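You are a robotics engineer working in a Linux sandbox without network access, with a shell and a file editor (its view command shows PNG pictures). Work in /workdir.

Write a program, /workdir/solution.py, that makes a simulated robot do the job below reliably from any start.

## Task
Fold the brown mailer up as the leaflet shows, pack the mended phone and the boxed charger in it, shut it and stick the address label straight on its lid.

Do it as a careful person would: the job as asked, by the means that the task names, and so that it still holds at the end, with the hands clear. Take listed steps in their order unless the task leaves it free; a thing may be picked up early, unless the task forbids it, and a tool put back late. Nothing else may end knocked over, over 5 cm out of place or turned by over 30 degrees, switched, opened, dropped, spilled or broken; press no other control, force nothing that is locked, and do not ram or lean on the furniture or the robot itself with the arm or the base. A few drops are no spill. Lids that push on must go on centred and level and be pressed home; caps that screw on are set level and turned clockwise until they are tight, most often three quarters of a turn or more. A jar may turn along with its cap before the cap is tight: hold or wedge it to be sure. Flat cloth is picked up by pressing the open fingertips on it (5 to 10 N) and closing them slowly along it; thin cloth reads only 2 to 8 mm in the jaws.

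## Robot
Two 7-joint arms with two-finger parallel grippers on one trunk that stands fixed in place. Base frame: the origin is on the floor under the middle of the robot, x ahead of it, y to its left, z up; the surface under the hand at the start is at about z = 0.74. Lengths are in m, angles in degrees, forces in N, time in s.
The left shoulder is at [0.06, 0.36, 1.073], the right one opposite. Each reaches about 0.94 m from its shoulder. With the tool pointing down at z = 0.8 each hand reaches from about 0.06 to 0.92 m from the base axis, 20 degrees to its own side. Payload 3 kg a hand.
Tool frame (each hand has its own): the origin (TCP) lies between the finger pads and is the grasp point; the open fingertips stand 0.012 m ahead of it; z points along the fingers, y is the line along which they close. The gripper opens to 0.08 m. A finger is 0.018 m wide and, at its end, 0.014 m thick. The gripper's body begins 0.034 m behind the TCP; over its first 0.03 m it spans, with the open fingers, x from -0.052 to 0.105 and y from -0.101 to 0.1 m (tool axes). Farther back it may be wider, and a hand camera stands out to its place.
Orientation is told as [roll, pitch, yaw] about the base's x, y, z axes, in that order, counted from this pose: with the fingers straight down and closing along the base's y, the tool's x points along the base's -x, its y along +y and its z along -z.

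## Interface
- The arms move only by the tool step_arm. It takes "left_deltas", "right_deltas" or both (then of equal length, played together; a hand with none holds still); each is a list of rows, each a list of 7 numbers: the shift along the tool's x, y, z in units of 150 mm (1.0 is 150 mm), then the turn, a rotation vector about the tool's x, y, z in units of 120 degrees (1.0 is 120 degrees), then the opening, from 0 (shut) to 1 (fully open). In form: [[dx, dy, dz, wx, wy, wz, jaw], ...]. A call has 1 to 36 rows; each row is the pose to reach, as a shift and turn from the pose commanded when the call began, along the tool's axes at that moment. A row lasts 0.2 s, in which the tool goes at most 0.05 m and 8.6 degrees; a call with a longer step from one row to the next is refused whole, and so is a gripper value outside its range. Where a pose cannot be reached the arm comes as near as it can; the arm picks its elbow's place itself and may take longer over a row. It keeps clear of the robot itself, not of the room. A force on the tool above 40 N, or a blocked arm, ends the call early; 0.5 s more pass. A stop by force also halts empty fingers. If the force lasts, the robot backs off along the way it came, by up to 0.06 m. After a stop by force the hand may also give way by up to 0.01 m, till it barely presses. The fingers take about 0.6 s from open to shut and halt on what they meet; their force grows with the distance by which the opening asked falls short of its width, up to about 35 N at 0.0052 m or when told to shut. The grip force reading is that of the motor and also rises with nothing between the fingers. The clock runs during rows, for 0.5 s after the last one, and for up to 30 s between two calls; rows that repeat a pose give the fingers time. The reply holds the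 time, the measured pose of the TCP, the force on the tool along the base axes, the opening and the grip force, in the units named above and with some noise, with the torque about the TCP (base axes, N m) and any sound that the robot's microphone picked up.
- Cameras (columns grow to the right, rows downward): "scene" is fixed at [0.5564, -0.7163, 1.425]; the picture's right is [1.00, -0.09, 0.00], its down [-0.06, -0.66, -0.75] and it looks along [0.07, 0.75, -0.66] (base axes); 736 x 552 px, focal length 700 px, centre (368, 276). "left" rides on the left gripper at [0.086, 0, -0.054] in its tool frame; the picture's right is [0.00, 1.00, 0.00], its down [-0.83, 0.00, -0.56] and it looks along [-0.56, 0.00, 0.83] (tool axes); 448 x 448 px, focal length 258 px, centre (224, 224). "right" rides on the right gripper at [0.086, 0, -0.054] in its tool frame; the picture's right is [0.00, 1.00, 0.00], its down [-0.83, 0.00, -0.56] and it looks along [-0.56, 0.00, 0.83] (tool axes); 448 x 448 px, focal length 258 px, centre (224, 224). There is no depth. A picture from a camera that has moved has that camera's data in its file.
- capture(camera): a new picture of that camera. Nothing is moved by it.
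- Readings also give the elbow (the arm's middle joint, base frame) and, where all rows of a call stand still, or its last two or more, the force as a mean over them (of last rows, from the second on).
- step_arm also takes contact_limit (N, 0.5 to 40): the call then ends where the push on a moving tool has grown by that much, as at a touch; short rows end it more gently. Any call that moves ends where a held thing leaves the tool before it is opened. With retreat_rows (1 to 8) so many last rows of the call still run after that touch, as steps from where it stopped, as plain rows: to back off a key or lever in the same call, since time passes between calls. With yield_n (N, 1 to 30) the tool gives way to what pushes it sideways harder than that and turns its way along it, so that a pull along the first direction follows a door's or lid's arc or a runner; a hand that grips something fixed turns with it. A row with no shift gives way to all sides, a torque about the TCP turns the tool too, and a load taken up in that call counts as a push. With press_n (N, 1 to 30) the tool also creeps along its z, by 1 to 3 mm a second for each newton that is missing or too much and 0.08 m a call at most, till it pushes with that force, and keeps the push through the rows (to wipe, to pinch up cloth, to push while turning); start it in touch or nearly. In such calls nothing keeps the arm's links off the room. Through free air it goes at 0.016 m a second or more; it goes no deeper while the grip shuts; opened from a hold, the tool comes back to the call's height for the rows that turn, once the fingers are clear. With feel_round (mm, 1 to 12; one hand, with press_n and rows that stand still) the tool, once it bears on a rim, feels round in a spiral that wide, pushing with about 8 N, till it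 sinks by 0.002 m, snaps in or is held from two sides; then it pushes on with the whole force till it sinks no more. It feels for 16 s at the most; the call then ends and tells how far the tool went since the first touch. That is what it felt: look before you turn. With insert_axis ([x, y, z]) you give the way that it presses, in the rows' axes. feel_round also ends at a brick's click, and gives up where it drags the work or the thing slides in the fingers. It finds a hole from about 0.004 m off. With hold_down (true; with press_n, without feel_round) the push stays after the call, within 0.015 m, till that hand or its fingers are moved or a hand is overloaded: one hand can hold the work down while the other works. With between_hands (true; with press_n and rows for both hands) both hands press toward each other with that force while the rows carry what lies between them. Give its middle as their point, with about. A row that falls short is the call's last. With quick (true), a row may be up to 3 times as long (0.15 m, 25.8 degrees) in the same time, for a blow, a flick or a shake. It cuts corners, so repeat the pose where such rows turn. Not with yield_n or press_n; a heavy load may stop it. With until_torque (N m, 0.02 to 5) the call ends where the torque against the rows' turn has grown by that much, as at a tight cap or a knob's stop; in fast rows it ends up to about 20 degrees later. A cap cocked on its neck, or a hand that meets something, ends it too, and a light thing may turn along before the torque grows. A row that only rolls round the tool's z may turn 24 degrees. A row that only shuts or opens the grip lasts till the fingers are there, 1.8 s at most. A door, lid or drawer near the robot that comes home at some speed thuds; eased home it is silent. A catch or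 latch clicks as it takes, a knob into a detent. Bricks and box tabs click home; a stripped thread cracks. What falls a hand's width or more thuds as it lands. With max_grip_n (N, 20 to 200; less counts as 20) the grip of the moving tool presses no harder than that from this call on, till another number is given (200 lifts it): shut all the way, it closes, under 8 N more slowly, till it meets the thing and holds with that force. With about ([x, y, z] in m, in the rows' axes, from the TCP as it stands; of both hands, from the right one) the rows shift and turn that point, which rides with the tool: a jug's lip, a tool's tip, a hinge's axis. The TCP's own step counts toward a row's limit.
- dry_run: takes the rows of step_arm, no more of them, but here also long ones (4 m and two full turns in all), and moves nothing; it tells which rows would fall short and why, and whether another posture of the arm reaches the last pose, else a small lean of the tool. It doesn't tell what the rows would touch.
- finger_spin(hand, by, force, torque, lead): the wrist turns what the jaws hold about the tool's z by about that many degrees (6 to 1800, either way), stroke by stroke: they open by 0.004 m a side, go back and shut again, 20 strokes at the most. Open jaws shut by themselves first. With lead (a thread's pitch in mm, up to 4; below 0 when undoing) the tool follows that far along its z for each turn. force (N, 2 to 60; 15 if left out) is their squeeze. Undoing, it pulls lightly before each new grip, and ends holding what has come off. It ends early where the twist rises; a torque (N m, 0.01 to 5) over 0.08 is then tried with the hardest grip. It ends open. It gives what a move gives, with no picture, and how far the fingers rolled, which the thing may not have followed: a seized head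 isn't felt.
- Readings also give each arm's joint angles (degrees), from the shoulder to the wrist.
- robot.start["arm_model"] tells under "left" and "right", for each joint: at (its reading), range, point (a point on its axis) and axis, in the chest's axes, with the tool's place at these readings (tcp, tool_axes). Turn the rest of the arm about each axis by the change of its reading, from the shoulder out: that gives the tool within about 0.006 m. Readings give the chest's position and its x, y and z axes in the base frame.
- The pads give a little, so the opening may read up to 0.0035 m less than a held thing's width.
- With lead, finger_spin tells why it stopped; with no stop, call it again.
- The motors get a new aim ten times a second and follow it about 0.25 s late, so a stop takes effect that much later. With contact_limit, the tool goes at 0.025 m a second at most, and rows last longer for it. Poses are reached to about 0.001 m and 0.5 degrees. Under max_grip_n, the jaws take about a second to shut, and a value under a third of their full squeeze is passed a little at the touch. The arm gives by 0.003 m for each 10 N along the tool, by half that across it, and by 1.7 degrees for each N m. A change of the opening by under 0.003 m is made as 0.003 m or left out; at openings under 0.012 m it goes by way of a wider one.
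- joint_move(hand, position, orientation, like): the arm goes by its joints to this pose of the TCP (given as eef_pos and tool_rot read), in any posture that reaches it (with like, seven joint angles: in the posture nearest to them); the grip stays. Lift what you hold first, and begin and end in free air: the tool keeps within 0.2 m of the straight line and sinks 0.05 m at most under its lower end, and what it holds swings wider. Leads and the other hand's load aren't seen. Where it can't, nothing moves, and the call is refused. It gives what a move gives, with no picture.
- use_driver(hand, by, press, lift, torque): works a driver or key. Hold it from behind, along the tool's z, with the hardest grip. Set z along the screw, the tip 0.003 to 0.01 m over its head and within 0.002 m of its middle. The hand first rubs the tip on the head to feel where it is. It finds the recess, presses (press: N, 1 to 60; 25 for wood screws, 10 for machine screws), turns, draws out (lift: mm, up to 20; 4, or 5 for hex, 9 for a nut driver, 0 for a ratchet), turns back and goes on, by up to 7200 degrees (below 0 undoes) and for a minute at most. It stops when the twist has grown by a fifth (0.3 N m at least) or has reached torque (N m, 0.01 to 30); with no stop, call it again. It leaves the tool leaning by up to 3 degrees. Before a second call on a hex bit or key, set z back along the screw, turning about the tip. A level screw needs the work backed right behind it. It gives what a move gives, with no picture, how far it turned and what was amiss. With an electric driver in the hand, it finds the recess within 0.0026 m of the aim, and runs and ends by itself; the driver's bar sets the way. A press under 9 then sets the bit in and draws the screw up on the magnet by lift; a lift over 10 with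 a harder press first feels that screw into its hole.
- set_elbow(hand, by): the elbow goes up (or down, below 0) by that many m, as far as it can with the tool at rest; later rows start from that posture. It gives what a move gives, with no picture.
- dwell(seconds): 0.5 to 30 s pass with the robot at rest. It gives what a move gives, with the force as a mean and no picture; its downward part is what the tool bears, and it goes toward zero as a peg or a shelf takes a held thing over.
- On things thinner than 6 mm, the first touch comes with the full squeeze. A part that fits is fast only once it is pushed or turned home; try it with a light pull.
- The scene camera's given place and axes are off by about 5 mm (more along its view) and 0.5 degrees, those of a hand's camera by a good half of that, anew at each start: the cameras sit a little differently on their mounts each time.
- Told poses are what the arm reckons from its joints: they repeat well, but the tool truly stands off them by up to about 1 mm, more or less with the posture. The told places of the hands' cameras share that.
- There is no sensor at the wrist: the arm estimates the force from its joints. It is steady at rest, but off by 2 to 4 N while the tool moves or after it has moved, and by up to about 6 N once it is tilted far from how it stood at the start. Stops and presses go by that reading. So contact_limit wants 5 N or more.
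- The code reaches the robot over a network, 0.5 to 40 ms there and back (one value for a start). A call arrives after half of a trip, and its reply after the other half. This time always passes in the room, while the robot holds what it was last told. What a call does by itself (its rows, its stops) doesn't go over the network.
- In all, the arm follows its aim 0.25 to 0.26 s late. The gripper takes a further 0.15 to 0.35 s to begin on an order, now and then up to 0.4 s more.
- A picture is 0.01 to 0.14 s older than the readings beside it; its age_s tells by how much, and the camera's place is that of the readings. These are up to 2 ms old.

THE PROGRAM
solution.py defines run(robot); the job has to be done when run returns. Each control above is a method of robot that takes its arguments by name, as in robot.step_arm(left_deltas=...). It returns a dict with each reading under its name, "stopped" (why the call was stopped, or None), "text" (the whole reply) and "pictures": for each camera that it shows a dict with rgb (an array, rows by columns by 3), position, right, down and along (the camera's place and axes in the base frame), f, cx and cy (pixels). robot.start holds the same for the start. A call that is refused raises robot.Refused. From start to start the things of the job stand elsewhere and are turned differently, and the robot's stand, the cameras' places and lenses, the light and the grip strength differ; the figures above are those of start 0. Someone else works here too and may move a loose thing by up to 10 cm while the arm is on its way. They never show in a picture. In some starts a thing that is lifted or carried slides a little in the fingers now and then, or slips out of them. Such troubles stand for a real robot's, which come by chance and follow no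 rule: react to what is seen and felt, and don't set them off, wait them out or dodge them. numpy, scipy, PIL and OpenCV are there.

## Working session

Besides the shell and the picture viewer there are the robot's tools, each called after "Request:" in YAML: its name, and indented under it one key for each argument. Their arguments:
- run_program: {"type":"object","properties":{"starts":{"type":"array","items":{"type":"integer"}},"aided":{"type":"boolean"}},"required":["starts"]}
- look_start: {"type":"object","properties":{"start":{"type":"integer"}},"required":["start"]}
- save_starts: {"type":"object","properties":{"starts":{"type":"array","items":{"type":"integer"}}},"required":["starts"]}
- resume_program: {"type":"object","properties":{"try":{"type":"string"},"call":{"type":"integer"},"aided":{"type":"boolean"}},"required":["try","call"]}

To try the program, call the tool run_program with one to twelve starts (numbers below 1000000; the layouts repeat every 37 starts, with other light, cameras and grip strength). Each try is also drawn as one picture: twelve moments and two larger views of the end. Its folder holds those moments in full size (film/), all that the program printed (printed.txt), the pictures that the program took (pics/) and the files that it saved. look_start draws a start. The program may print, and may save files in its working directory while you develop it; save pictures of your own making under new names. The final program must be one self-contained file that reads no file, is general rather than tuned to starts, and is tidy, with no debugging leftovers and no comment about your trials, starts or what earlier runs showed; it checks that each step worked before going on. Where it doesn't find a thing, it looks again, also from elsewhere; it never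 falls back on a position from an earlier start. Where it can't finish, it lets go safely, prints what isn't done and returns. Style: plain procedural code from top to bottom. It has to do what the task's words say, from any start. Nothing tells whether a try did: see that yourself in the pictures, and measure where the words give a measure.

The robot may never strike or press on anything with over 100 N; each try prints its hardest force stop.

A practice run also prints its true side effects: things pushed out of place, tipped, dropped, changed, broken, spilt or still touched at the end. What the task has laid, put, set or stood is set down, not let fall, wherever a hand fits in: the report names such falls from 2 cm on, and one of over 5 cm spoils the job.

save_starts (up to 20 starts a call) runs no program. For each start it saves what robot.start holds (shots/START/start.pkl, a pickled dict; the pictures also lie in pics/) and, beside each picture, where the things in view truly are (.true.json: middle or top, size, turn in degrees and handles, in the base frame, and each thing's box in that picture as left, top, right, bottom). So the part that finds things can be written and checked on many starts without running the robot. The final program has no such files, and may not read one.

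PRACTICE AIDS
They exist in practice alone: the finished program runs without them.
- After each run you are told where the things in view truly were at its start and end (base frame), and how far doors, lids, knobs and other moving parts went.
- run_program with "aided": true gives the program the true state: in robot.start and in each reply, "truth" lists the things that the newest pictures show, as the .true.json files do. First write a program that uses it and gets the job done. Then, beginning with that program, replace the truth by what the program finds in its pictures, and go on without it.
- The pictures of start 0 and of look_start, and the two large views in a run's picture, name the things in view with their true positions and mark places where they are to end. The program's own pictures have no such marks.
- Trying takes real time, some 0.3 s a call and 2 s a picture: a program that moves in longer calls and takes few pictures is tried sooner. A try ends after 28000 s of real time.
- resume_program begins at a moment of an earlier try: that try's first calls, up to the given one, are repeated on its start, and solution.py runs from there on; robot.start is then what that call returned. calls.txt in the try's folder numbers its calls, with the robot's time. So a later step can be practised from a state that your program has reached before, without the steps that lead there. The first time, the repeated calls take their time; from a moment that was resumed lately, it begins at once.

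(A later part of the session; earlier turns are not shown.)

Request:
run_program:
  starts: [37,39,43,44,48,53,56,62,65,68,70,73]
  aided: false

```text
start 37: the program ran to its end; ended at 1166 s after 633 calls; force stops 0; side effects: none; picture: runs/075_start37/film.png
truly, at the start (base frame, m): brown mailer middle [0.581, -0.056, 0.741], turned -66.0 degrees; mended phone middle [0.752, 0.208, 0.748], turned 139.0 degrees; brown mailer inside top [0.584, -0.055, 0.743], turned -66.0 degrees; boxed charger middle [0.518, 0.295, 0.749], turned -17.0 degrees; address label middle [0.704, -0.329, 0.815], turned -78.0 degrees; brown mailer left inner wall middle [0.506, 0.112, 0.741], turned to -0.0 degrees (shut 90.0, open 0.0); brown mailer left wall top middle [0.519, 0.083, 0.741], turned to -0.0 degrees (shut 90.0, open 0.0); brown mailer left outer wall middle [0.532, 0.054, 0.741], turned to -0.0 degrees (shut 90.0, open 0.0); brown mailer left back ear middle [0.609, 0.076, 0.741], turned to 0.0 degrees (shut 90.0, open 0.0); brown mailer left front ear middle [0.464, 0.012, 0.741], turned to -0.0 degrees (shut 90.0, open 0.0); brown mailer right front ear middle [0.553, -0.189, 0.741], turned to -0.0 degrees (shut 90.0, open 0.0); brown mailer front wall middle [0.507, -0.089, 0.741], turned to 0.0 degrees (shut 90.0, open 0.0); brown mailer right outer wall middle [0.629, -0.166, 0.741], turned to -0.0 degrees (shut 90.0, open 0.0); brown mailer left lid wing middle [0.686, 0.1, 0.741], turned to 0.0 degrees (shut 90.0, open 0.0); brown mailer right wall top middle [0.642, -0.196, 0.741], turned to -0.0 degrees (shut 90.0, open 0.0); brown mailer right inner wall middle [0.655, -0.224, 0.741], turned to -0.0 degrees (shut 90.0, open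 0.0)
truly, at the end (base frame, m): address label middle [0.563, -0.01, 0.799], turned -92.0 degrees; brown mailer left wall top middle [0.571, 0.101, 0.8], turned to 85.9 degrees (shut 90.0, open 0.0); brown mailer right wall top middle [0.564, -0.075, 0.8], turned to 84.7 degrees (shut 90.0, open 0.0); brown mailer left lid wing middle [0.572, 0.09, 0.776], turned to 96.1 degrees (shut 90.0, open 0.0); brown mailer right lid wing middle [0.565, -0.064, 0.776], turned to 95.9 degrees (shut 90.0, open 0.0); brown mailer left outer wall middle [0.571, 0.104, 0.771], turned to 89.5 degrees (shut 90.0, open 0.0); brown mailer left inner wall middle [0.571, 0.097, 0.772], turned to 93.4 degrees (shut 90.0, open 0.0); brown mailer right outer wall middle [0.563, -0.078, 0.771], turned to 89.5 degrees (shut 90.0, open 0.0); brown mailer right inner wall middle [0.564, -0.071, 0.772], turned to 94.6 degrees (shut 90.0, open 0.0); brown mailer lid middle [0.568, 0.013, 0.797], turned to 91.5 degrees (shut 90.0, open 0.0); brown mailer front wall middle [0.516, 0.015, 0.77], turned to 89.3 degrees (shut 90.0, open 0.0); brown mailer tuck flap middle [0.519, 0.015, 0.769], turned to 88.1 degrees (shut 90.0, open 0.0); brown mailer back wall middle [0.618, 0.011, 0.771], turned to 91.2 degrees (shut 90.0, open 0.0); label feeder middle [0.748, -0.321, 0.777], turned -78.0 degrees; display module middle [0.51, 0.42, 0.754], turned 90.0 degrees; keypad middle [0.665, 0.42, 0.756], turned -90.0 degrees
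truly, parts that move: brown mailer left inner wall turns from 90 (shut) to 0 (open) degrees: -0 at the start, -0 to 154.9 on the way, 93.4 at the end; brown mailer left wall top turns from 90 (shut) to 0 (open) degrees: -0 at the start, -0 to 89.5 on the way, 85.9 at the end; brown mailer left outer wall turns from 90 (shut) to 0 (open) degrees: -0 at the start, -0.2 to 90.6 on the way, 89.5 at the end; brown mailer left back ear turns from 90 (shut) to 0 (open) degrees: 0 at the start, -0.1 to 172 on the way, 89.4 at the end; brown mailer left front ear turns from 90 (shut) to 0 (open) degrees: -0 at the start, -77.6 to 172 on the way, 89.4 at the end; brown mailer right front ear turns from 90 (shut) to 0 (open) degrees: -0 at the start, -77.6 to 172 on the way, 89.5 at the end; brown mailer front wall turns from 90 (shut) to 0 (open) degrees: 0 at the start, 0 to 162.8 on the way, 89.3 at the end; brown mailer right outer wall turns from 90 (shut) to 0 (open) degrees: -0 at the start, -0.3 to 90.5 on the way, 89.5 at the end
The mailer is folded, packed, shut and labelled.

start 39: the program ran to its end; ended at 1195 s after 651 calls; force stops 0; side effects: none; picture: runs/075_start39/film.png
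truly, at the start (base frame, m): brown mailer middle [0.515, -0.114, 0.741], turned -87.0 degrees; mended phone middle [0.464, 0.164, 0.748], turned -140.0 degrees; brown mailer inside top [0.519, -0.114, 0.743], turned -87.0 degrees; boxed charger middle [0.675, 0.098, 0.749], turned -34.0 degrees; address label middle [0.684, -0.37, 0.815], turned -94.0 degrees; brown mailer right inner wall middle [0.524, -0.298, 0.741], turned to -0.0 degrees (shut 90.0, open 0.0); brown mailer right wall top middle [0.522, -0.266, 0.741], turned to -0.0 degrees (shut 90.0, open 0.0); brown mailer right outer wall middle [0.521, -0.234, 0.741], turned to -0.0 degrees (shut 90.0, open 0.0); brown mailer right back ear middle [0.599, -0.22, 0.741], turned to 0.0 degrees (shut 90.0, open 0.0); brown mailer right front ear middle [0.441, -0.228, 0.741], turned to -0.0 degrees (shut 90.0, open 0.0); label feeder middle [0.729, -0.374, 0.777], turned -94.0 degrees; brown mailer right lid wing middle [0.68, -0.207, 0.741], turned to 0.0 degrees (shut 90.0, open 0.0); brown mailer left inner wall middle [0.507, 0.07, 0.741], turned to -0.0 degrees (shut 90.0, open 0.0); brown mailer left wall top middle [0.508, 0.038, 0.741], turned to -0.0 degrees (shut 90.0, open 0.0); brown mailer left back ear middle [0.589, -0.001, 0.741], turned to 0.0 degrees (shut 90.0, open 0.0); brown mailer back wall middle [0.596, -0.11, 0.741], turned to -0.0 degrees (shut 90.0, open 0.0)
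truly, at the end (base frame, m): address label middle [0.502, -0.037, 0.799], turned -91.0 degrees; brown mailer right wall top middle [0.503, -0.104, 0.8], turned to 84.8 degrees (shut 90.0, open 0.0); brown mailer left wall top middle [0.506, 0.072, 0.8], turned to 86.7 degrees (shut 90.0, open 0.0); brown mailer right lid wing middle [0.505, -0.093, 0.776], turned to 95.9 degrees (shut 90.0, open 0.0); brown mailer left lid wing middle [0.507, 0.062, 0.776], turned to 95.9 degrees (shut 90.0, open 0.0); brown mailer right outer wall middle [0.503, -0.107, 0.771], turned to 89.5 degrees (shut 90.0, open 0.0); brown mailer right inner wall middle [0.503, -0.1, 0.772], turned to 94.5 degrees (shut 90.0, open 0.0); brown mailer left outer wall middle [0.506, 0.075, 0.771], turned to 89.5 degrees (shut 90.0, open 0.0); brown mailer left inner wall middle [0.506, 0.068, 0.772], turned to 92.6 degrees (shut 90.0, open 0.0); brown mailer lid middle [0.505, -0.016, 0.797], turned to 91.5 degrees (shut 90.0, open 0.0); brown mailer front wall middle [0.453, -0.015, 0.77], turned to 89.3 degrees (shut 90.0, open 0.0); brown mailer tuck flap middle [0.456, -0.015, 0.769], turned to 88.1 degrees (shut 90.0, open 0.0); brown mailer back wall middle [0.556, -0.017, 0.771], turned to 91.2 degrees (shut 90.0, open 0.0); display module middle [0.46, 0.37, 0.754], turned 90.0 degrees; keypad middle [0.615, 0.37, 0.756], turned -90.0 degrees; label feeder middle [0.729, -0.374, 0.777], turned -94.0 degrees
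truly, parts that move: brown mailer right inner wall turns from 90 (shut) to 0 (open) degrees: -0 at the start, -0 to 154.9 on the way, 94.5 at the end; brown mailer right wall top turns from 90 (shut) to 0 (open) degrees: -0 at the start, -0 to 89.1 on the way, 84.8 at the end; brown mailer right outer wall turns from 90 (shut) to 0 (open) degrees: -0 at the start, -0.3 to 90.6 on the way, 89.5 at the end; brown mailer right back ear turns from 90 (shut) to 0 (open) degrees: 0 at the start, 0 to 172 on the way, 89.5 at the end; brown mailer right front ear turns from 90 (shut) to 0 (open) degrees: -0 at the start, -77.6 to 172 on the way, 89.4 at the end; brown mailer right lid wing turns from 90 (shut) to 0 (open) degrees: 0 at the start, -3.2 to 172 on the way, 95.9 at the end; brown mailer left inner wall turns from 90 (shut) to 0 (open) degrees: -0 at the start, -0 to 154.9 on the way, 92.6 at the end; brown mailer left wall top turns from 90 (shut) to 0 (open) degrees: -0 at the start, -0 to 89.9 on the way, 86.7 at the end
Could not pack the charger: a finger met something beside the charger
The mailer is folded, packed, shut and labelled.

start 43: the program ran to its end; ended at 803 s after 433 calls; force stops 0; side effects: none; picture: runs/075_start43/film.png
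truly, at the start (base frame, m): brown mailer middle [0.663, -0.154, 0.741], turned -21.0 degrees; mended phone middle [0.591, 0.156, 0.748], turned -174.0 degrees; brown mailer inside top [0.664, -0.151, 0.743], turned -21.0 degrees; boxed charger middle [0.694, 0.2, 0.749], turned 155.0 degrees; address label middle [0.57, -0.37, 0.815], turned -98.0 degrees; label feeder middle [0.615, -0.376, 0.777], turned -98.0 degrees; display module middle [0.56, 0.32, 0.754], turned 90.0 degrees; brown mailer front wall middle [0.634, -0.229, 0.741], turned to 0.0 degrees (shut 90.0, open 0.0); brown mailer left front ear middle [0.532, -0.188, 0.741], turned to -0.0 degrees (shut 90.0, open 0.0); brown mailer left lid wing middle [0.627, 0.031, 0.741], turned to 0.0 degrees (shut 90.0, open 0.0); earpiece middle [0.635, 0.32, 0.754], turned -90.0 degrees; brown mailer right front ear middle [0.736, -0.268, 0.741], turned to -0.0 degrees (shut 90.0, open 0.0); brown mailer left back ear middle [0.589, -0.041, 0.741], turned to 0.0 degrees (shut 90.0, open 0.0); keypad middle [0.715, 0.32, 0.756], turned -90.0 degrees; parts rest middle [0.66, 0.365, 0.746], turned -90.0 degrees; brown mailer tuck flap middle [0.748, 0.064, 0.741], turned to -0.0 degrees (shut 90.0, open 0.0)
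truly, at the end (base frame, m): brown mailer middle [0.614, -0.012, 0.741], turned -106.0 degrees; mended phone middle [0.799, 0.228, 0.748], turned 141.0 degrees; brown mailer inside top [0.618, -0.013, 0.743], turned -106.0 degrees; boxed charger middle [0.63, 0.242, 0.749], turned 173.0 degrees; address label middle [0.57, -0.37, 0.815], turned -98.0 degrees; brown mailer right lid wing middle [0.638, -0.123, 0.85], turned to -1.3 degrees (shut 90.0, open 0.0); brown mailer right wall top middle [0.59, -0.096, 0.8], turned to 87.3 degrees (shut 90.0, open 0.0); brown mailer tuck flap middle [0.667, -0.027, 0.925], turned to 0.0 degrees (shut 90.0, open 0.0); brown mailer right outer wall middle [0.589, -0.099, 0.771], turned to 89.5 degrees (shut 90.0, open 0.0); brown mailer right front ear middle [0.562, -0.088, 0.77], turned to 89.4 degrees (shut 90.0, open 0.0); brown mailer right inner wall middle [0.591, -0.092, 0.772], turned to 92.0 degrees (shut 90.0, open 0.0); brown mailer lid middle [0.665, -0.026, 0.849], turned to -1.0 degrees (shut 90.0, open 0.0); brown mailer left lid wing middle [0.693, 0.071, 0.85], turned to 0.8 degrees (shut 90.0, open 0.0); brown mailer left inner wall middle [0.664, 0.165, 0.742], turned to 0.0 degrees (shut 90.0, open 0.0); brown mailer front wall middle [0.564, 0.003, 0.77], turned to 88.8 degrees (shut 90.0, open 0.0); brown mailer left wall top middle [0.656, 0.135, 0.742], turned to -0.1 degrees (shut 90.0, open 0.0)
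truly, parts that move: brown mailer front wall turns from 90 (shut) to 0 (open) degrees: 0 at the start, 0 to 163 on the way, 88.8 at the end; brown mailer left front ear turns from 90 (shut) to 0 (open) degrees: -0 at the start, -78.2 to 172 on the way, 93 at the end; brown mailer left lid wing turns from 90 (shut) to 0 (open) degrees: 0 at the start, 0 to 1.2 on the way, 0.8 at the end; brown mailer right front ear turns from 90 (shut) to 0 (open) degrees: -0 at the start, -78.2 to 172 on the way, 89.4 at the end; brown mailer left back ear turns from 90 (shut) to 0 (open) degrees: 0 at the start, 0 to 172 on the way, 81.9 at the end; brown mailer tuck flap turns from 90 (shut) to 0 (open) degrees: -0 at the start, -0 to -0 on the way, 0 at the end; brown mailer left outer wall turns from 90 (shut) to 0 (open) degrees: -0 at the start, -0.1 to 1.7 on the way, 0.1 at the end; brown mailer left wall top turns from 90 (shut) to 0 (open) degrees: -0 at the start, -0.1 to 0.5 on the way, -0.1 at the end
Could not make room: the charger is not in the fingers
Could not fold the left inner wall: something lies beside the mailer
Could not fold the left inner wall: something lies beside the mailer
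Could not fold the left inner wall: something lies beside the mailer
Could not fold the left inner wall: something lies beside the mailer
Could not fold the left inner wall: something lies beside the mailer
Could not fold the left inner wall: something lies beside the mailer
Not done: fold the left inner wall, raise the left outer wall, lock the left side, fold the left wing, fold the right wing, crease the tuck flap, pack the charger, pack the phone, stand the lid up, shut the lid, stick the label on, press the label down

start 44: the program ran to its end; ended at 1235 s after 683 calls; force stops 2, the hardest at 40 N; side effects: none; picture: runs/075_start44/film.png
truly, at the start (base frame, m): brown mailer middle [0.705, 0.112, 0.741], turned 114.0 degrees; mended phone middle [0.573, 0.376, 0.748], turned 95.0 degrees; brown mailer inside top [0.701, 0.111, 0.743], turned 114.0 degrees; boxed charger middle [0.523, 0.278, 0.749], turned 163.0 degrees; address label middle [0.763, -0.244, 0.815], turned -61.0 degrees; display module middle [0.56, 0.47, 0.754], turned 90.0 degrees; earpiece middle [0.635, 0.47, 0.754], turned -90.0 degrees; brown mailer right inner wall middle [0.63, 0.28, 0.741], turned to 0.0 degrees (shut 90.0, open 0.0); brown mailer tuck flap middle [0.49, 0.017, 0.741], turned to -0.0 degrees (shut 90.0, open 0.0); keypad middle [0.715, 0.47, 0.756], turned -90.0 degrees; parts rest middle [0.66, 0.515, 0.746], turned -90.0 degrees; brown mailer right wall top middle [0.643, 0.252, 0.741], turned to 0.0 degrees (shut 90.0, open 0.0); main board middle [0.58, 0.565, 0.754], turned -90.0 degrees; brown mailer left lid wing middle [0.6, -0.044, 0.741], turned to 0.0 degrees (shut 90.0, open 0.0); brown mailer lid middle [0.559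, 0.048, 0.741], turned to -0.0 degrees (shut 90.0, open 0.0); brown mailer right outer wall middle [0.656, 0.222, 0.741], turned to -0.0 degrees (shut 90.0, open 0.0)
truly, at the end (base frame, m): address label middle [0.621, 0.069, 0.799], turned -90.0 degrees; brown mailer left wall top middle [0.623, 0.179, 0.8], turned to 86.4 degrees (shut 90.0, open 0.0); brown mailer right wall top middle [0.621, 0.003, 0.8], turned to 85.5 degrees (shut 90.0, open 0.0); brown mailer left lid wing middle [0.624, 0.168, 0.776], turned to 96.6 degrees (shut 90.0, open 0.0); brown mailer right lid wing middle [0.622, 0.014, 0.776], turned to 95.8 degrees (shut 90.0, open 0.0); brown mailer left outer wall middle [0.623, 0.182, 0.771], turned to 89.5 degrees (shut 90.0, open 0.0); brown mailer left inner wall middle [0.623, 0.175, 0.772], turned to 92.8 degrees (shut 90.0, open 0.0); brown mailer right outer wall middle [0.621, 0.0, 0.771], turned to 89.5 degrees (shut 90.0, open 0.0); brown mailer right inner wall middle [0.621, 0.007, 0.772], turned to 93.7 degrees (shut 90.0, open 0.0); brown mailer lid middle [0.622, 0.091, 0.797], turned to 91.5 degrees (shut 90.0, open 0.0); brown mailer front wall middle [0.57, 0.091, 0.77], turned to 89.3 degrees (shut 90.0, open 0.0); brown mailer tuck flap middle [0.573, 0.091, 0.769], turned to 88.1 degrees (shut 90.0, open 0.0); brown mailer back wall middle [0.673, 0.09, 0.771], turned to 91.2 degrees (shut 90.0, open 0.0); label feeder middle [0.803, -0.222, 0.777], turned -61.0 degrees; display module middle [0.56, 0.47, 0.754], turned 90.0 degrees; keypad middle [0.715, 0.47, 0.756], turned -90.0 degrees
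truly, parts that move: brown mailer right inner wall turns from 90 (shut) to 0 (open) degrees: 0 at the start, 0 to 154.9 on the way, 93.7 at the end; brown mailer tuck flap turns from 90 (shut) to 0 (open) degrees: -0 at the start, -3.6 to 125.5 on the way, 88.1 at the end; brown mailer right wall top turns from 90 (shut) to 0 (open) degrees: 0 at the start, 0 to 89.9 on the way, 85.5 at the end; brown mailer left lid wing turns from 90 (shut) to 0 (open) degrees: 0 at the start, 0 to 172 on the way, 96.6 at the end; brown mailer lid turns from 90 (shut) to 0 (open) degrees: -0 at the start, -104.5 to 91.5 on the way, 91.5 at the end; brown mailer right outer wall turns from 90 (shut) to 0 (open) degrees: -0 at the start, -0.2 to 90.6 on the way, 89.5 at the end; brown mailer right back ear turns from 90 (shut) to 0 (open) degrees: 0 at the start, 0 to 172 on the way, 89.5 at the end; brown mailer right front ear turns from 90 (shut) to 0 (open) degrees: -0 at the start, -77.9 to 172 on the way, 89.4 at the end
Could not lift the front wall: stopped in row 2 (left hand): the force on the tool passed its limit at 40 N (the readings are from after the stop); the commanded pose is now the measured one
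Could not lift the front wall: stopped in row 8 (left hand): the force on the tool passed its limit at 40 N (the readings are from after the stop); the commanded pose is now the measured one
The mailer is folded, packed, shut and labelled.

start 48: the program ran to its end; ended at 1300 s after 686 calls; force stops 2, the hardest at 40 N; side effects: none; picture: runs/075_start48/film.png
truly, at the start (base frame, m): brown mailer middle [0.641, -0.198, 0.741], turned -113.0 degrees; mended phone middle [0.615, 0.157, 0.748], turned 120.0 degrees; brown mailer inside top [0.644, -0.199, 0.743], turned -113.0 degrees; boxed charger middle [0.805, 0.063, 0.749], turned -88.0 degrees; address label middle [0.761, -0.457, 0.815], turned -76.0 degrees; brown mailer right inner wall middle [0.568, -0.367, 0.741], turned to -0.0 degrees (shut 90.0, open 0.0); brown mailer right wall top middle [0.581, -0.338, 0.741], turned to -0.0 degrees (shut 90.0, open 0.0); brown mailer right outer wall middle [0.593, -0.308, 0.741], turned to -0.0 degrees (shut 90.0, open 0.0); brown mailer right front ear middle [0.525, -0.268, 0.741], turned to -0.0 degrees (shut 90.0, open 0.0); brown mailer right back ear middle [0.67, -0.33, 0.741], turned to 0.0 degrees (shut 90.0, open 0.0); brown mailer left front ear middle [0.611, -0.065, 0.741], turned to -0.0 degrees (shut 90.0, open 0.0); display module middle [0.61, 0.27, 0.754], turned 90.0 degrees; brown mailer front wall middle [0.567, -0.166, 0.741], turned to 0.0 degrees (shut 90.0, open 0.0); brown mailer right lid wing middle [0.748, -0.353, 0.741], turned to 0.0 degrees (shut 90.0, open 0.0); brown mailer back wall middle [0.715, -0.229, 0.741], turned to -0.0 degrees (shut 90.0, open 0.0); brown mailer left inner wall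 middle [0.713, -0.029, 0.741], turned to -0.0 degrees (shut 90.0, open 0.0)
truly, at the end (base frame, m): address label middle [0.669, -0.053, 0.799], turned -91.0 degrees; brown mailer left wall top middle [0.673, 0.057, 0.8], turned to 85.7 degrees (shut 90.0, open 0.0); brown mailer right wall top middle [0.669, -0.118, 0.8], turned to 86.5 degrees (shut 90.0, open 0.0); brown mailer left lid wing middle [0.673, 0.047, 0.776], turned to 95.9 degrees (shut 90.0, open 0.0); brown mailer right lid wing middle [0.67, -0.108, 0.776], turned to 95.3 degrees (shut 90.0, open 0.0); brown mailer left outer wall middle [0.673, 0.06, 0.771], turned to 89.5 degrees (shut 90.0, open 0.0); brown mailer left inner wall middle [0.672, 0.053, 0.772], turned to 93.6 degrees (shut 90.0, open 0.0); brown mailer right outer wall middle [0.669, -0.122, 0.771], turned to 89.5 degrees (shut 90.0, open 0.0); brown mailer right inner wall middle [0.669, -0.114, 0.772], turned to 92.8 degrees (shut 90.0, open 0.0); brown mailer lid middle [0.671, -0.031, 0.797], turned to 91.5 degrees (shut 90.0, open 0.0); brown mailer front wall middle [0.619, -0.029, 0.77], turned to 89.3 degrees (shut 90.0, open 0.0); brown mailer tuck flap middle [0.622, -0.03, 0.769], turned to 88.1 degrees (shut 90.0, open 0.0); brown mailer back wall middle [0.722, -0.032, 0.771], turned to 91.2 degrees (shut 90.0, open 0.0); earpiece middle [0.685, 0.27, 0.754], turned -90.0 degrees; display module middle [0.61, 0.27, 0.754], turned 90.0 degrees; keypad middle [0.765, 0.27, 0.756], turned -90.0 degrees
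truly, parts that move: brown mailer right inner wall turns from 90 (shut) to 0 (open) degrees: -0 at the start, -0 to 154.8 on the way, 92.8 at the end; brown mailer right wall top turns from 90 (shut) to 0 (open) degrees: -0 at the start, -0 to 90.1 on the way, 86.5 at the end; brown mailer right outer wall turns from 90 (shut) to 0 (open) degrees: -0 at the start, -0.3 to 90.5 on the way, 89.5 at the end; brown mailer right front ear turns from 90 (shut) to 0 (open) degrees: -0 at the start, -77.6 to 172 on the way, 89.4 at the end; brown mailer right back ear turns from 90 (shut) to 0 (open) degrees: 0 at the start, 0 to 172 on the way, 89.5 at the end; brown mailer left front ear turns from 90 (shut) to 0 (open) degrees: -0 at the start, -77.6 to 172 on the way, 89.4 at the end; brown mailer front wall turns from 90 (shut) to 0 (open) degrees: 0 at the start, 0 to 162.9 on the way, 89.3 at the end; brown mailer right lid wing turns from 90 (shut) to 0 (open) degrees: 0 at the start, -3.2 to 172 on the way, 95.3 at the end
Could not make room: a finger met something beside the phone
Could not stand the lid up: stopped (left hand): the force on the tool passed its limit at 40 N (the readings are from after the stop) (hand on the other arm); the commanded pose is now the measured one
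Could not stand the lid up: stopped (right hand): the force on the tool passed its limit at 40 N (the readings are from after the stop); the commanded pose is now the measured one
The mailer is folded, packed, shut and labelled.

start 53: the program ran to its end; ended at 1178 s after 633 calls; force stops 0; side effects: none; picture: runs/075_start53/film.png
truly, at the start (base frame, m): brown mailer middle [0.638, -0.045, 0.741], turned 170.0 degrees; mended phone middle [0.582, 0.139, 0.748], turned 95.0 degrees; brown mailer inside top [0.637, -0.049, 0.743], turned 170.0 degrees; boxed charger middle [0.761, 0.147, 0.749], turned 29.0 degrees; address label middle [0.642, -0.433, 0.815], turned -72.0 degrees; display module middle [0.51, 0.32, 0.754], turned 90.0 degrees; earpiece middle [0.585, 0.32, 0.754], turned -90.0 degrees; brown mailer tuck flap middle [0.599, -0.277, 0.741], turned to -0.0 degrees (shut 90.0, open 0.0); brown mailer right lid wing middle [0.512, -0.186, 0.741], turned to 0.0 degrees (shut 90.0, open 0.0); brown mailer right front ear middle [0.543, 0.051, 0.741], turned to -0.0 degrees (shut 90.0, open 0.0); brown mailer lid middle [0.611, -0.202, 0.741], turned to -0.0 degrees (shut 90.0, open 0.0); main board middle [0.53, 0.415, 0.754], turned -90.0 degrees; keypad middle [0.665, 0.32, 0.756], turned -90.0 degrees; label feeder middle [0.685, -0.419, 0.777], turned -72.0 degrees; parts rest middle [0.61, 0.365, 0.746], turned -90.0 degrees; brown mailer right back ear middle [0.516, -0.105, 0.741], turned to 0.0 degrees (shut 90.0, open 0.0)
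truly, at the end (base frame, m): address label middle [0.542, -0.038, 0.799], turned -91.0 degrees; brown mailer left wall top middle [0.547, 0.072, 0.8], turned to 86.4 degrees (shut 90.0, open 0.0); brown mailer right wall top middle [0.543, -0.103, 0.8], turned to 84.1 degrees (shut 90.0, open 0.0); brown mailer left lid wing middle [0.548, 0.062, 0.776], turned to 95.9 degrees (shut 90.0, open 0.0); brown mailer right lid wing middle [0.545, -0.093, 0.776], turned to 95.5 degrees (shut 90.0, open 0.0); brown mailer left outer wall middle [0.547, 0.076, 0.771], turned to 89.5 degrees (shut 90.0, open 0.0); brown mailer right outer wall middle [0.543, -0.106, 0.771], turned to 89.5 degrees (shut 90.0, open 0.0); brown mailer left inner wall middle [0.547, 0.068, 0.772], turned to 92.9 degrees (shut 90.0, open 0.0); brown mailer right inner wall middle [0.543, -0.099, 0.772], turned to 95.1 degrees (shut 90.0, open 0.0); brown mailer lid middle [0.546, -0.015, 0.797], turned to 91.5 degrees (shut 90.0, open 0.0); brown mailer front wall middle [0.493, -0.014, 0.77], turned to 89.3 degrees (shut 90.0, open 0.0); brown mailer tuck flap middle [0.496, -0.014, 0.769], turned to 88.1 degrees (shut 90.0, open 0.0); brown mailer back wall middle [0.596, -0.017, 0.771], turned to 91.2 degrees (shut 90.0, open 0.0); display module middle [0.51, 0.32, 0.754], turned 90.0 degrees; keypad middle [0.665, 0.32, 0.756], turned -90.0 degrees; parts rest middle [0.61, 0.365, 0.746], turned -90.0 degrees
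truly, parts that move: brown mailer tuck flap turns from 90 (shut) to 0 (open) degrees: -0 at the start, -6.1 to 125.6 on the way, 88.1 at the end; brown mailer right lid wing turns from 90 (shut) to 0 (open) degrees: 0 at the start, -1.4 to 172 on the way, 95.5 at the end; brown mailer right front ear turns from 90 (shut) to 0 (open) degrees: -0 at the start, -76.8 to 172 on the way, 89.4 at the end; brown mailer lid turns from 90 (shut) to 0 (open) degrees: -0 at the start, -104.7 to 91.5 on the way, 91.5 at the end; brown mailer right back ear turns from 90 (shut) to 0 (open) degrees: 0 at the start, 0 to 172 on the way, 89.5 at the end; brown mailer back wall turns from 90 (shut) to 0 (open) degrees: -0 at the start, -0.2 to 92.8 on the way, 91.2 at the end; brown mailer left lid wing turns from 90 (shut) to 0 (open) degrees: 0 at the start, 0 to 172 on the way, 95.9 at the end; brown mailer front wall turns from 90 (shut) to 0 (open) degrees: 0 at the start, 0 to 162.6 on the way, 89.3 at the end
The mailer is folded, packed, shut and labelled.

start 56: the program ran to its end; ended at 841 s after 468 calls; force stops 2, the hardest at 40 N; side effects: none; picture: runs/075_start56/film.png
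truly, at the start (base frame, m): brown mailer middle [0.419, -0.113, 0.741], turned -98.0 degrees; mended phone middle [0.437, 0.142, 0.748], turned -76.0 degrees; brown mailer inside top [0.423, -0.114, 0.743], turned -98.0 degrees; boxed charger middle [0.646, 0.107, 0.749], turned 30.0 degrees; address label middle [0.384, -0.476, 0.815], turned -97.0 degrees; brown mailer right inner wall middle [0.394, -0.296, 0.741], turned to -0.0 degrees (shut 90.0, open 0.0); label feeder middle [0.429, -0.482, 0.777], turned -97.0 degrees; brown mailer right wall top middle [0.398, -0.264, 0.741], turned to -0.0 degrees (shut 90.0, open 0.0); brown mailer right outer wall middle [0.402, -0.232, 0.741], turned to -0.0 degrees (shut 90.0, open 0.0); brown mailer right back ear middle [0.482, -0.233, 0.741], turned to 0.0 degrees (shut 90.0, open 0.0); keypad middle [0.565, 0.27, 0.756], turned -90.0 degrees; brown mailer right front ear middle [0.325, -0.212, 0.741], turned to -0.0 degrees (shut 90.0, open 0.0); brown mailer right lid wing middle [0.563, -0.235, 0.741], turned to 0.0 degrees (shut 90.0, open 0.0); brown mailer left lid wing middle [0.59, -0.035, 0.741], turned to 0.0 degrees (shut 90.0, open 0.0); brown mailer left back ear middle [0.512, -0.015, 0.741], turned to 0.0 degrees (shut 90.0, open 0.0); brown mailer left inner wall middle [0.443, 0.069, 0.741], turned to 0.0 degrees (shut 90.0, open 0.0)
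truly, at the end (base frame, m): brown mailer middle [0.554, -0.037, 0.793], turned -89.0 degrees; mended phone middle [0.437, 0.178, 0.748], turned -70.0 degrees; brown mailer inside top [0.556, -0.037, 0.79], turned -89.0 degrees; boxed charger middle [0.646, 0.107, 0.749], turned 30.0 degrees; address label middle [0.384, -0.476, 0.815], turned -97.0 degrees; brown mailer right wall top middle [0.612, -0.123, 0.805], turned to 86.4 degrees (shut 90.0, open 0.0); brown mailer right outer wall middle [0.584, -0.127, 0.798], turned to 89.5 degrees (shut 90.0, open 0.0); keypad middle [0.565, 0.27, 0.756], turned -90.0 degrees; brown mailer right inner wall middle [0.585, -0.12, 0.798], turned to 92.8 degrees (shut 90.0, open 0.0); front shell middle [0.585, 0.362, 0.75], turned -90.0 degrees; brown mailer front wall middle [0.569, -0.038, 0.851], turned to 88.4 degrees (shut 90.0, open 0.0); brown mailer left wall top middle [0.599, 0.091, 0.808], turned to 35.0 degrees (shut 90.0, open 0.0); brown mailer left front ear middle [0.572, 0.051, 0.831], turned to 88.7 degrees (shut 90.0, open 0.0); earpiece middle [0.485, 0.27, 0.754], turned -90.0 degrees; parts rest middle [0.51, 0.315, 0.746], turned -90.0 degrees; brown mailer left inner wall middle [0.607, 0.063, 0.809], turned to 84.4 degrees (shut 90.0, open 0.0)
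truly, parts that move: brown mailer right inner wall turns from 90 (shut) to 0 (open) degrees: -0 at the start, -0 to 154.9 on the way, 92.8 at the end; brown mailer right wall top turns from 90 (shut) to 0 (open) degrees: -0 at the start, -0 to 89.7 on the way, 86.4 at the end; brown mailer right outer wall turns from 90 (shut) to 0 (open) degrees: -0 at the start, -0.3 to 90.5 on the way, 89.5 at the end; brown mailer right back ear turns from 90 (shut) to 0 (open) degrees: 0 at the start, 0 to 172 on the way, 89.4 at the end; brown mailer right front ear turns from 90 (shut) to 0 (open) degrees: -0 at the start, -78.8 to 172 on the way, 89.4 at the end; brown mailer right lid wing turns from 90 (shut) to 0 (open) degrees: 0 at the start, -31.4 to 0.8 on the way, -21.6 at the end; brown mailer left lid wing turns from 90 (shut) to 0 (open) degrees: 0 at the start, 0 to 1.2 on the way, 0.8 at the end; brown mailer left back ear turns from 90 (shut) to 0 (open) degrees: 0 at the start, 0 to 172 on the way, 86.8 at the end
Could not lift the front wall: stopped in row 12 (right hand): the force on the tool passed its limit at 40 N (the readings are from after the stop); the commanded pose is now the measured one
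Could not lock the left side: stopped in row 8 (left hand): the force on the tool passed its limit at 40 N (the readings are from after the stop); the commanded pose is now the measured one
Could not lock the left side: the mailer is not seen
Could not lock the left side: the mailer is not seen
Could not lock the left side: the mailer is not seen
Could not lock the left side: the mailer is not seen
Could not lock the left side: the mailer is not seen
Not done: lock the left side, fold the left wing, fold the right wing, crease the tuck flap, pack the charger, pack the phone, stand the lid up, shut the lid, stick the label on, press the label down

start 62: the program ran to its end; ended at 1222 s after 674 calls; force stops 1, the hardest at 40 N; side effects: none; picture: runs/075_start62/film.png
truly, at the start (base frame, m): brown mailer middle [0.455, -0.011, 0.741], turned -70.0 degrees; mended phone middle [0.656, 0.228, 0.748], turned -121.0 degrees; brown mailer inside top [0.458, -0.01, 0.743], turned -70.0 degrees; boxed charger middle [0.521, 0.293, 0.749], turned 55.0 degrees; address label middle [0.446, -0.3, 0.815], turned -103.0 degrees; brown mailer left back ear middle [0.492, 0.119, 0.741], turned to 0.0 degrees (shut 90.0, open 0.0); brown mailer left inner wall middle [0.393, 0.162, 0.741], turned to -0.0 degrees (shut 90.0, open 0.0); brown mailer left lid wing middle [0.571, 0.137, 0.741], turned to 0.0 degrees (shut 90.0, open 0.0); brown mailer left wall top middle [0.403, 0.132, 0.741], turned to -0.0 degrees (shut 90.0, open 0.0); brown mailer left outer wall middle [0.414, 0.102, 0.741], turned to -0.0 degrees (shut 90.0, open 0.0); brown mailer back wall middle [0.531, 0.016, 0.741], turned to -0.0 degrees (shut 90.0, open 0.0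); brown mailer lid middle [0.605, 0.043, 0.741], turned to -0.0 degrees (shut 90.0, open 0.0); brown mailer left front ear middle [0.343, 0.066, 0.741], turned to -0.0 degrees (shut 90.0, open 0.0); brown mailer right back ear middle [0.566, -0.088, 0.741], turned to 0.0 degrees (shut 90.0, open 0.0); brown mailer right inner wall middle [0.517, -0.184, 0.741], turned to -0.0 degrees (shut 90.0, open 0.0); display module middle [0.46, 0.42, 0.754], turned 90.0 degrees
truly, at the end (base frame, m): brown mailer inside top [0.538, 0.112, 0.743], turned -94.0 degrees; address label middle [0.447, -0.221, 0.772], turned -177.0 degrees; brown mailer lid middle [0.535, 0.112, 0.799], turned to 89.2 degrees (shut 90.0, open 0.0); brown mailer right wall top middle [0.529, 0.025, 0.8], turned to 85.6 degrees (shut 90.0, open 0.0); brown mailer tuck flap middle [0.486, 0.115, 0.773], turned to 90.4 degrees (shut 90.0, open 0.0); brown mailer front wall middle [0.483, 0.116, 0.77], turned to 89.2 degrees (shut 90.0, open 0.0); brown mailer left wall top middle [0.54, 0.2, 0.8], turned to 87.2 degrees (shut 90.0, open 0.0); brown mailer right inner wall middle [0.529, 0.029, 0.772], turned to 93.7 degrees (shut 90.0, open 0.0); brown mailer back wall middle [0.585, 0.109, 0.771], turned to 91.2 degrees (shut 90.0, open 0.0); brown mailer left lid wing middle [0.539, 0.19, 0.778], turned to 95.1 degrees (shut 90.0, open 0.0); brown mailer left inner wall middle [0.54, 0.196, 0.772], turned to 92.1 degrees (shut 90.0, open 0.0); brown mailer left outer wall middle [0.54, 0.203, 0.771], turned to 89.5 degrees (shut 90.0, open 0.0); earpiece middle [0.535, 0.42, 0.754], turned -90.0 degrees; display module middle [0.46, 0.42, 0.754], turned 90.0 degrees; keypad middle [0.615, 0.42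, 0.756], turned -90.0 degrees; parts rest middle [0.56, 0.465, 0.746], turned -90.0 degrees
truly, parts that move: brown mailer left back ear turns from 90 (shut) to 0 (open) degrees: 0 at the start, 0 to 172 on the way, 89.4 at the end; brown mailer left inner wall turns from 90 (shut) to 0 (open) degrees: -0 at the start, -0 to 154.6 on the way, 92.1 at the end; brown mailer left lid wing turns from 90 (shut) to 0 (open) degrees: 0 at the start, 0 to 172 on the way, 95.1 at the end; brown mailer left wall top turns from 90 (shut) to 0 (open) degrees: -0 at the start, -0 to 90.2 on the way, 87.2 at the end; brown mailer left outer wall turns from 90 (shut) to 0 (open) degrees: -0 at the start, -0.2 to 90.6 on the way, 89.5 at the end; brown mailer back wall turns from 90 (shut) to 0 (open) degrees: -0 at the start, -0.1 to 92.8 on the way, 91.2 at the end; brown mailer lid turns from 90 (shut) to 0 (open) degrees: -0 at the start, -104.4 to 89.2 on the way, 89.2 at the end; brown mailer left front ear turns from 90 (shut) to 0 (open) degrees: -0 at the start, -77.8 to 172 on the way, 89.6 at the end
Could not stick the label on: stopped in row 1 (right hand): the force on the tool passed its limit at 40 N (the readings are from after the stop); the commanded pose is now the measured one
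Could not stick the label on: a pose is out of reach
Could not stick the label on: a pose is out of reach
Could not stick the label on: the label is not in the fingers
Could not stick the label on: the label is not in the fingers
Could not stick the label on: the label is not in the fingers
Not done: stick the label on, press the label down

start 65: the program ran to its end; ended at 1213 s after 646 calls; force stops 0; side effects: none; picture: runs/075_start65/film.png
truly, at the start (base frame, m): brown mailer middle [0.487, -0.043, 0.741], turned 145.0 degrees; mended phone middle [0.451, 0.185, 0.748], turned 45.0 degrees; brown mailer inside top [0.484, -0.046, 0.743], turned 145.0 degrees; boxed charger middle [0.723, 0.081, 0.749], turned -137.0 degrees; address label middle [0.436, -0.397, 0.815], turned -102.0 degrees; brown mailer right front ear middle [0.443, 0.085, 0.741], turned to -0.0 degrees (shut 90.0, open 0.0); brown mailer front wall middle [0.533, 0.023, 0.741], turned to 0.0 degrees (shut 90.0, open 0.0); brown mailer right outer wall middle [0.389, 0.027, 0.741], turned to -0.0 degrees (shut 90.0, open 0.0); earpiece middle [0.535, 0.32, 0.754], turned -90.0 degrees; label feeder middle [0.48, -0.406, 0.777], turned -102.0 degrees; brown mailer left front ear middle [0.622, -0.042, 0.741], turned to -0.0 degrees (shut 90.0, open 0.0); brown mailer right wall top middle [0.362, 0.045, 0.741], turned to -0.0 degrees (shut 90.0, open 0.0); display module middle [0.46, 0.32, 0.754], turned 90.0 degrees; keypad middle [0.615, 0.32, 0.756], turned -90.0 degrees; brown mailer right inner wall middle [0.337, 0.063, 0.741], turned to -0.0 degrees (shut 90.0, open 0.0); brown mailer left lid wing middle [0.476, -0.231, 0.741], turned to 0.0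 degrees (shut 90.0, open 0.0)
truly, at the end (base frame, m): address label middle [0.534, -0.005, 0.799], turned -92.0 degrees; brown mailer right wall top middle [0.533, -0.068, 0.8], turned to 84.6 degrees (shut 90.0, open 0.0); brown mailer left wall top middle [0.543, 0.107, 0.8], turned to 85.3 degrees (shut 90.0, open 0.0); brown mailer right lid wing middle [0.535, -0.058, 0.776], turned to 96.0 degrees (shut 90.0, open 0.0); brown mailer left lid wing middle [0.543, 0.096, 0.776], turned to 95.9 degrees (shut 90.0, open 0.0); brown mailer right outer wall middle [0.533, -0.072, 0.771], turned to 89.5 degrees (shut 90.0, open 0.0); brown mailer left outer wall middle [0.543, 0.11, 0.771], turned to 89.5 degrees (shut 90.0, open 0.0); brown mailer right inner wall middle [0.533, -0.065, 0.772], turned to 94.7 degrees (shut 90.0, open 0.0); brown mailer left inner wall middle [0.543, 0.103, 0.772], turned to 94.0 degrees (shut 90.0, open 0.0); brown mailer lid middle [0.538, 0.019, 0.797], turned to 91.5 degrees (shut 90.0, open 0.0); brown mailer front wall middle [0.486, 0.022, 0.77], turned to 89.3 degrees (shut 90.0, open 0.0); brown mailer tuck flap middle [0.489, 0.022, 0.769], turned to 88.1 degrees (shut 90.0, open 0.0); brown mailer back wall middle [0.589, 0.016, 0.771], turned to 91.2 degrees (shut 90.0, open 0.0); display module middle [0.46, 0.32, 0.754], turned 90.0 degrees; keypad middle [0.615, 0.32, 0.756], turned -90.0 degrees; parts rest middle [0.56, 0.365, 0.746], turned -90.0 degrees
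truly, parts that move: brown mailer right front ear turns from 90 (shut) to 0 (open) degrees: -0 at the start, -76.8 to 172 on the way, 89.4 at the end; brown mailer front wall turns from 90 (shut) to 0 (open) degrees: 0 at the start, 0 to 162.8 on the way, 89.3 at the end; brown mailer right outer wall turns from 90 (shut) to 0 (open) degrees: -0 at the start, -0.2 to 90.5 on the way, 89.5 at the end; brown mailer left front ear turns from 90 (shut) to 0 (open) degrees: -0 at the start, -76.8 to 172 on the way, 89.4 at the end; brown mailer right wall top turns from 90 (shut) to 0 (open) degrees: -0 at the start, -0 to 87.9 on the way, 84.6 at the end; brown mailer right inner wall turns from 90 (shut) to 0 (open) degrees: -0 at the start, -0 to 154.5 on the way, 94.7 at the end; brown mailer left lid wing turns from 90 (shut) to 0 (open) degrees: 0 at the start, 0 to 172 on the way, 95.9 at the end; brown mailer left back ear turns from 90 (shut) to 0 (open) degrees: 0 at the start, 0 to 172 on the way, 89.5 at the end
The mailer is folded, packed, shut and labelled.

start 68: the program ran to its end; ended at 1233 s after 668 calls; force stops 1, the hardest at 40 N; side effects: none; picture: runs/075_start68/film.png
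truly, at the start (base frame, m): brown mailer middle [0.613, -0.119, 0.741], turned -64.0 degrees; mended phone middle [0.519, 0.198, 0.748], turned -125.0 degrees; brown mailer inside top [0.617, -0.117, 0.743], turned -64.0 degrees; boxed charger middle [0.7, 0.159, 0.749], turned 51.0 degrees; address label middle [0.693, -0.425, 0.815], turned -95.0 degrees; display module middle [0.51, 0.32, 0.754], turned 90.0 degrees; brown mailer left inner wall middle [0.532, 0.046, 0.741], turned to -0.0 degrees (shut 90.0, open 0.0); earpiece middle [0.585, 0.32, 0.754], turned -90.0 degrees; brown mailer right front ear middle [0.591, -0.253, 0.741], turned to -0.0 degrees (shut 90.0, open 0.0); brown mailer front wall middle [0.541, -0.154, 0.741], turned to 0.0 degrees (shut 90.0, open 0.0); brown mailer left wall top middle [0.546, 0.018, 0.741], turned to -0.0 degrees (shut 90.0, open 0.0); brown mailer left outer wall middle [0.56, -0.011, 0.741], turned to -0.0 degrees (shut 90.0, open 0.0); keypad middle [0.665, 0.32, 0.756], turned -90.0 degrees; brown mailer left back ear middle [0.636, 0.015, 0.741], turned to 0.0 degrees (shut 90.0, open 0.0); parts rest middle [0.61, 0.365, 0.746], turned -90.0 degrees; brown mailer right outer wall middle [0.666, -0.227, 0.741], turned to -0.0 degrees (shut 90.0, open 0.0)
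truly, at the end (base frame, m): address label middle [0.549, -0.042, 0.799], turned -90.0 degrees; brown mailer right wall top middle [0.551, -0.107, 0.8], turned to 85.1 degrees (shut 90.0, open 0.0); brown mailer left wall top middle [0.552, 0.068, 0.8], turned to 86.3 degrees (shut 90.0, open 0.0); brown mailer right lid wing middle [0.553, -0.097, 0.776], turned to 96.6 degrees (shut 90.0, open 0.0); brown mailer left lid wing middle [0.553, 0.058, 0.776], turned to 96.0 degrees (shut 90.0, open 0.0); brown mailer right outer wall middle [0.551, -0.111, 0.771], turned to 89.5 degrees (shut 90.0, open 0.0); brown mailer right inner wall middle [0.551, -0.104, 0.772], turned to 94.1 degrees (shut 90.0, open 0.0); brown mailer left outer wall middle [0.552, 0.071, 0.771], turned to 89.5 degrees (shut 90.0, open 0.0); brown mailer left inner wall middle [0.552, 0.064, 0.772], turned to 92.9 degrees (shut 90.0, open 0.0); brown mailer lid middle [0.552, -0.02, 0.797], turned to 91.5 degrees (shut 90.0, open 0.0); brown mailer front wall middle [0.5, -0.019, 0.77], turned to 89.3 degrees (shut 90.0, open 0.0); brown mailer tuck flap middle [0.503, -0.019, 0.769], turned to 88.1 degrees (shut 90.0, open 0.0); brown mailer back wall middle [0.603, -0.02, 0.771], turned to 91.2 degrees (shut 90.0, open 0.0); display module middle [0.51, 0.32, 0.754], turned 90.0 degrees; earpiece middle [0.585, 0.32, 0.754], turned -90.0 degrees; keypad middle [0.665, 0.32, 0.756], turned -90.0 degrees
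truly, parts that move: brown mailer left inner wall turns from 90 (shut) to 0 (open) degrees: -0 at the start, -0 to 154.5 on the way, 92.9 at the end; brown mailer right front ear turns from 90 (shut) to 0 (open) degrees: -0 at the start, -77.3 to 172 on the way, 89.4 at the end; brown mailer front wall turns from 90 (shut) to 0 (open) degrees: 0 at the start, 0 to 162.8 on the way, 89.3 at the end; brown mailer left wall top turns from 90 (shut) to 0 (open) degrees: -0 at the start, -0 to 89.6 on the way, 86.3 at the end; brown mailer left outer wall turns from 90 (shut) to 0 (open) degrees: -0 at the start, -0.2 to 90.6 on the way, 89.5 at the end; brown mailer left back ear turns from 90 (shut) to 0 (open) degrees: 0 at the start, 0 to 172 on the way, 89.5 at the end; brown mailer right outer wall turns from 90 (shut) to 0 (open) degrees: -0 at the start, -0.2 to 90.5 on the way, 89.5 at the end; brown mailer left front ear turns from 90 (shut) to 0 (open) degrees: -0 at the start, -77.3 to 172 on the way, 89.5 at the end
Could not lift the front wall: stopped in row 8 (left hand): the force on the tool passed its limit at 40 N (the readings are from after the stop); the commanded pose is now the measured one
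Could not pack the phone: the phone is not in the fingers
The mailer is folded, packed, shut and labelled.

start 70: the program ran to its end; ended at 1174 s after 636 calls; force stops 0; side effects: none; picture: runs/075_start70/film.png
truly, at the start (base frame, m): brown mailer middle [0.603, -0.095, 0.741], turned -103.0 degrees; mended phone middle [0.65, 0.181, 0.748], turned 98.0 degrees; brown mailer inside top [0.607, -0.096, 0.743], turned -103.0 degrees; boxed charger middle [0.818, 0.074, 0.749], turned 9.0 degrees; address label middle [0.786, -0.457, 0.815], turned -53.0 degrees; earpiece middle [0.635, 0.27, 0.754], turned -90.0 degrees; display module middle [0.56, 0.27, 0.754], turned 90.0 degrees; keypad middle [0.715, 0.27, 0.756], turned -90.0 degrees; parts rest middle [0.66, 0.315, 0.746], turned -90.0 degrees; main board middle [0.58, 0.365, 0.754], turned -90.0 degrees; front shell middle [0.735, 0.362, 0.75], turned -90.0 degrees; brown mailer right inner wall middle [0.561, -0.274, 0.741], turned to -0.0 degrees (shut 90.0, open 0.0); brown mailer left inner wall middle [0.644, 0.084, 0.741], turned to 0.0 degrees (shut 90.0, open 0.0); brown mailer right wall top middle [0.568, -0.243, 0.741], turned to -0.0 degrees (shut 90.0, open 0.0); brown mailer left wall top middle [0.637, 0.054, 0.741], turned to -0.0 degrees (shut 90.0, open 0.0); brown mailer right outer wall middle [0.576, -0.212, 0.741], turned to -0.0 degrees (shut 90.0, open 0.0)
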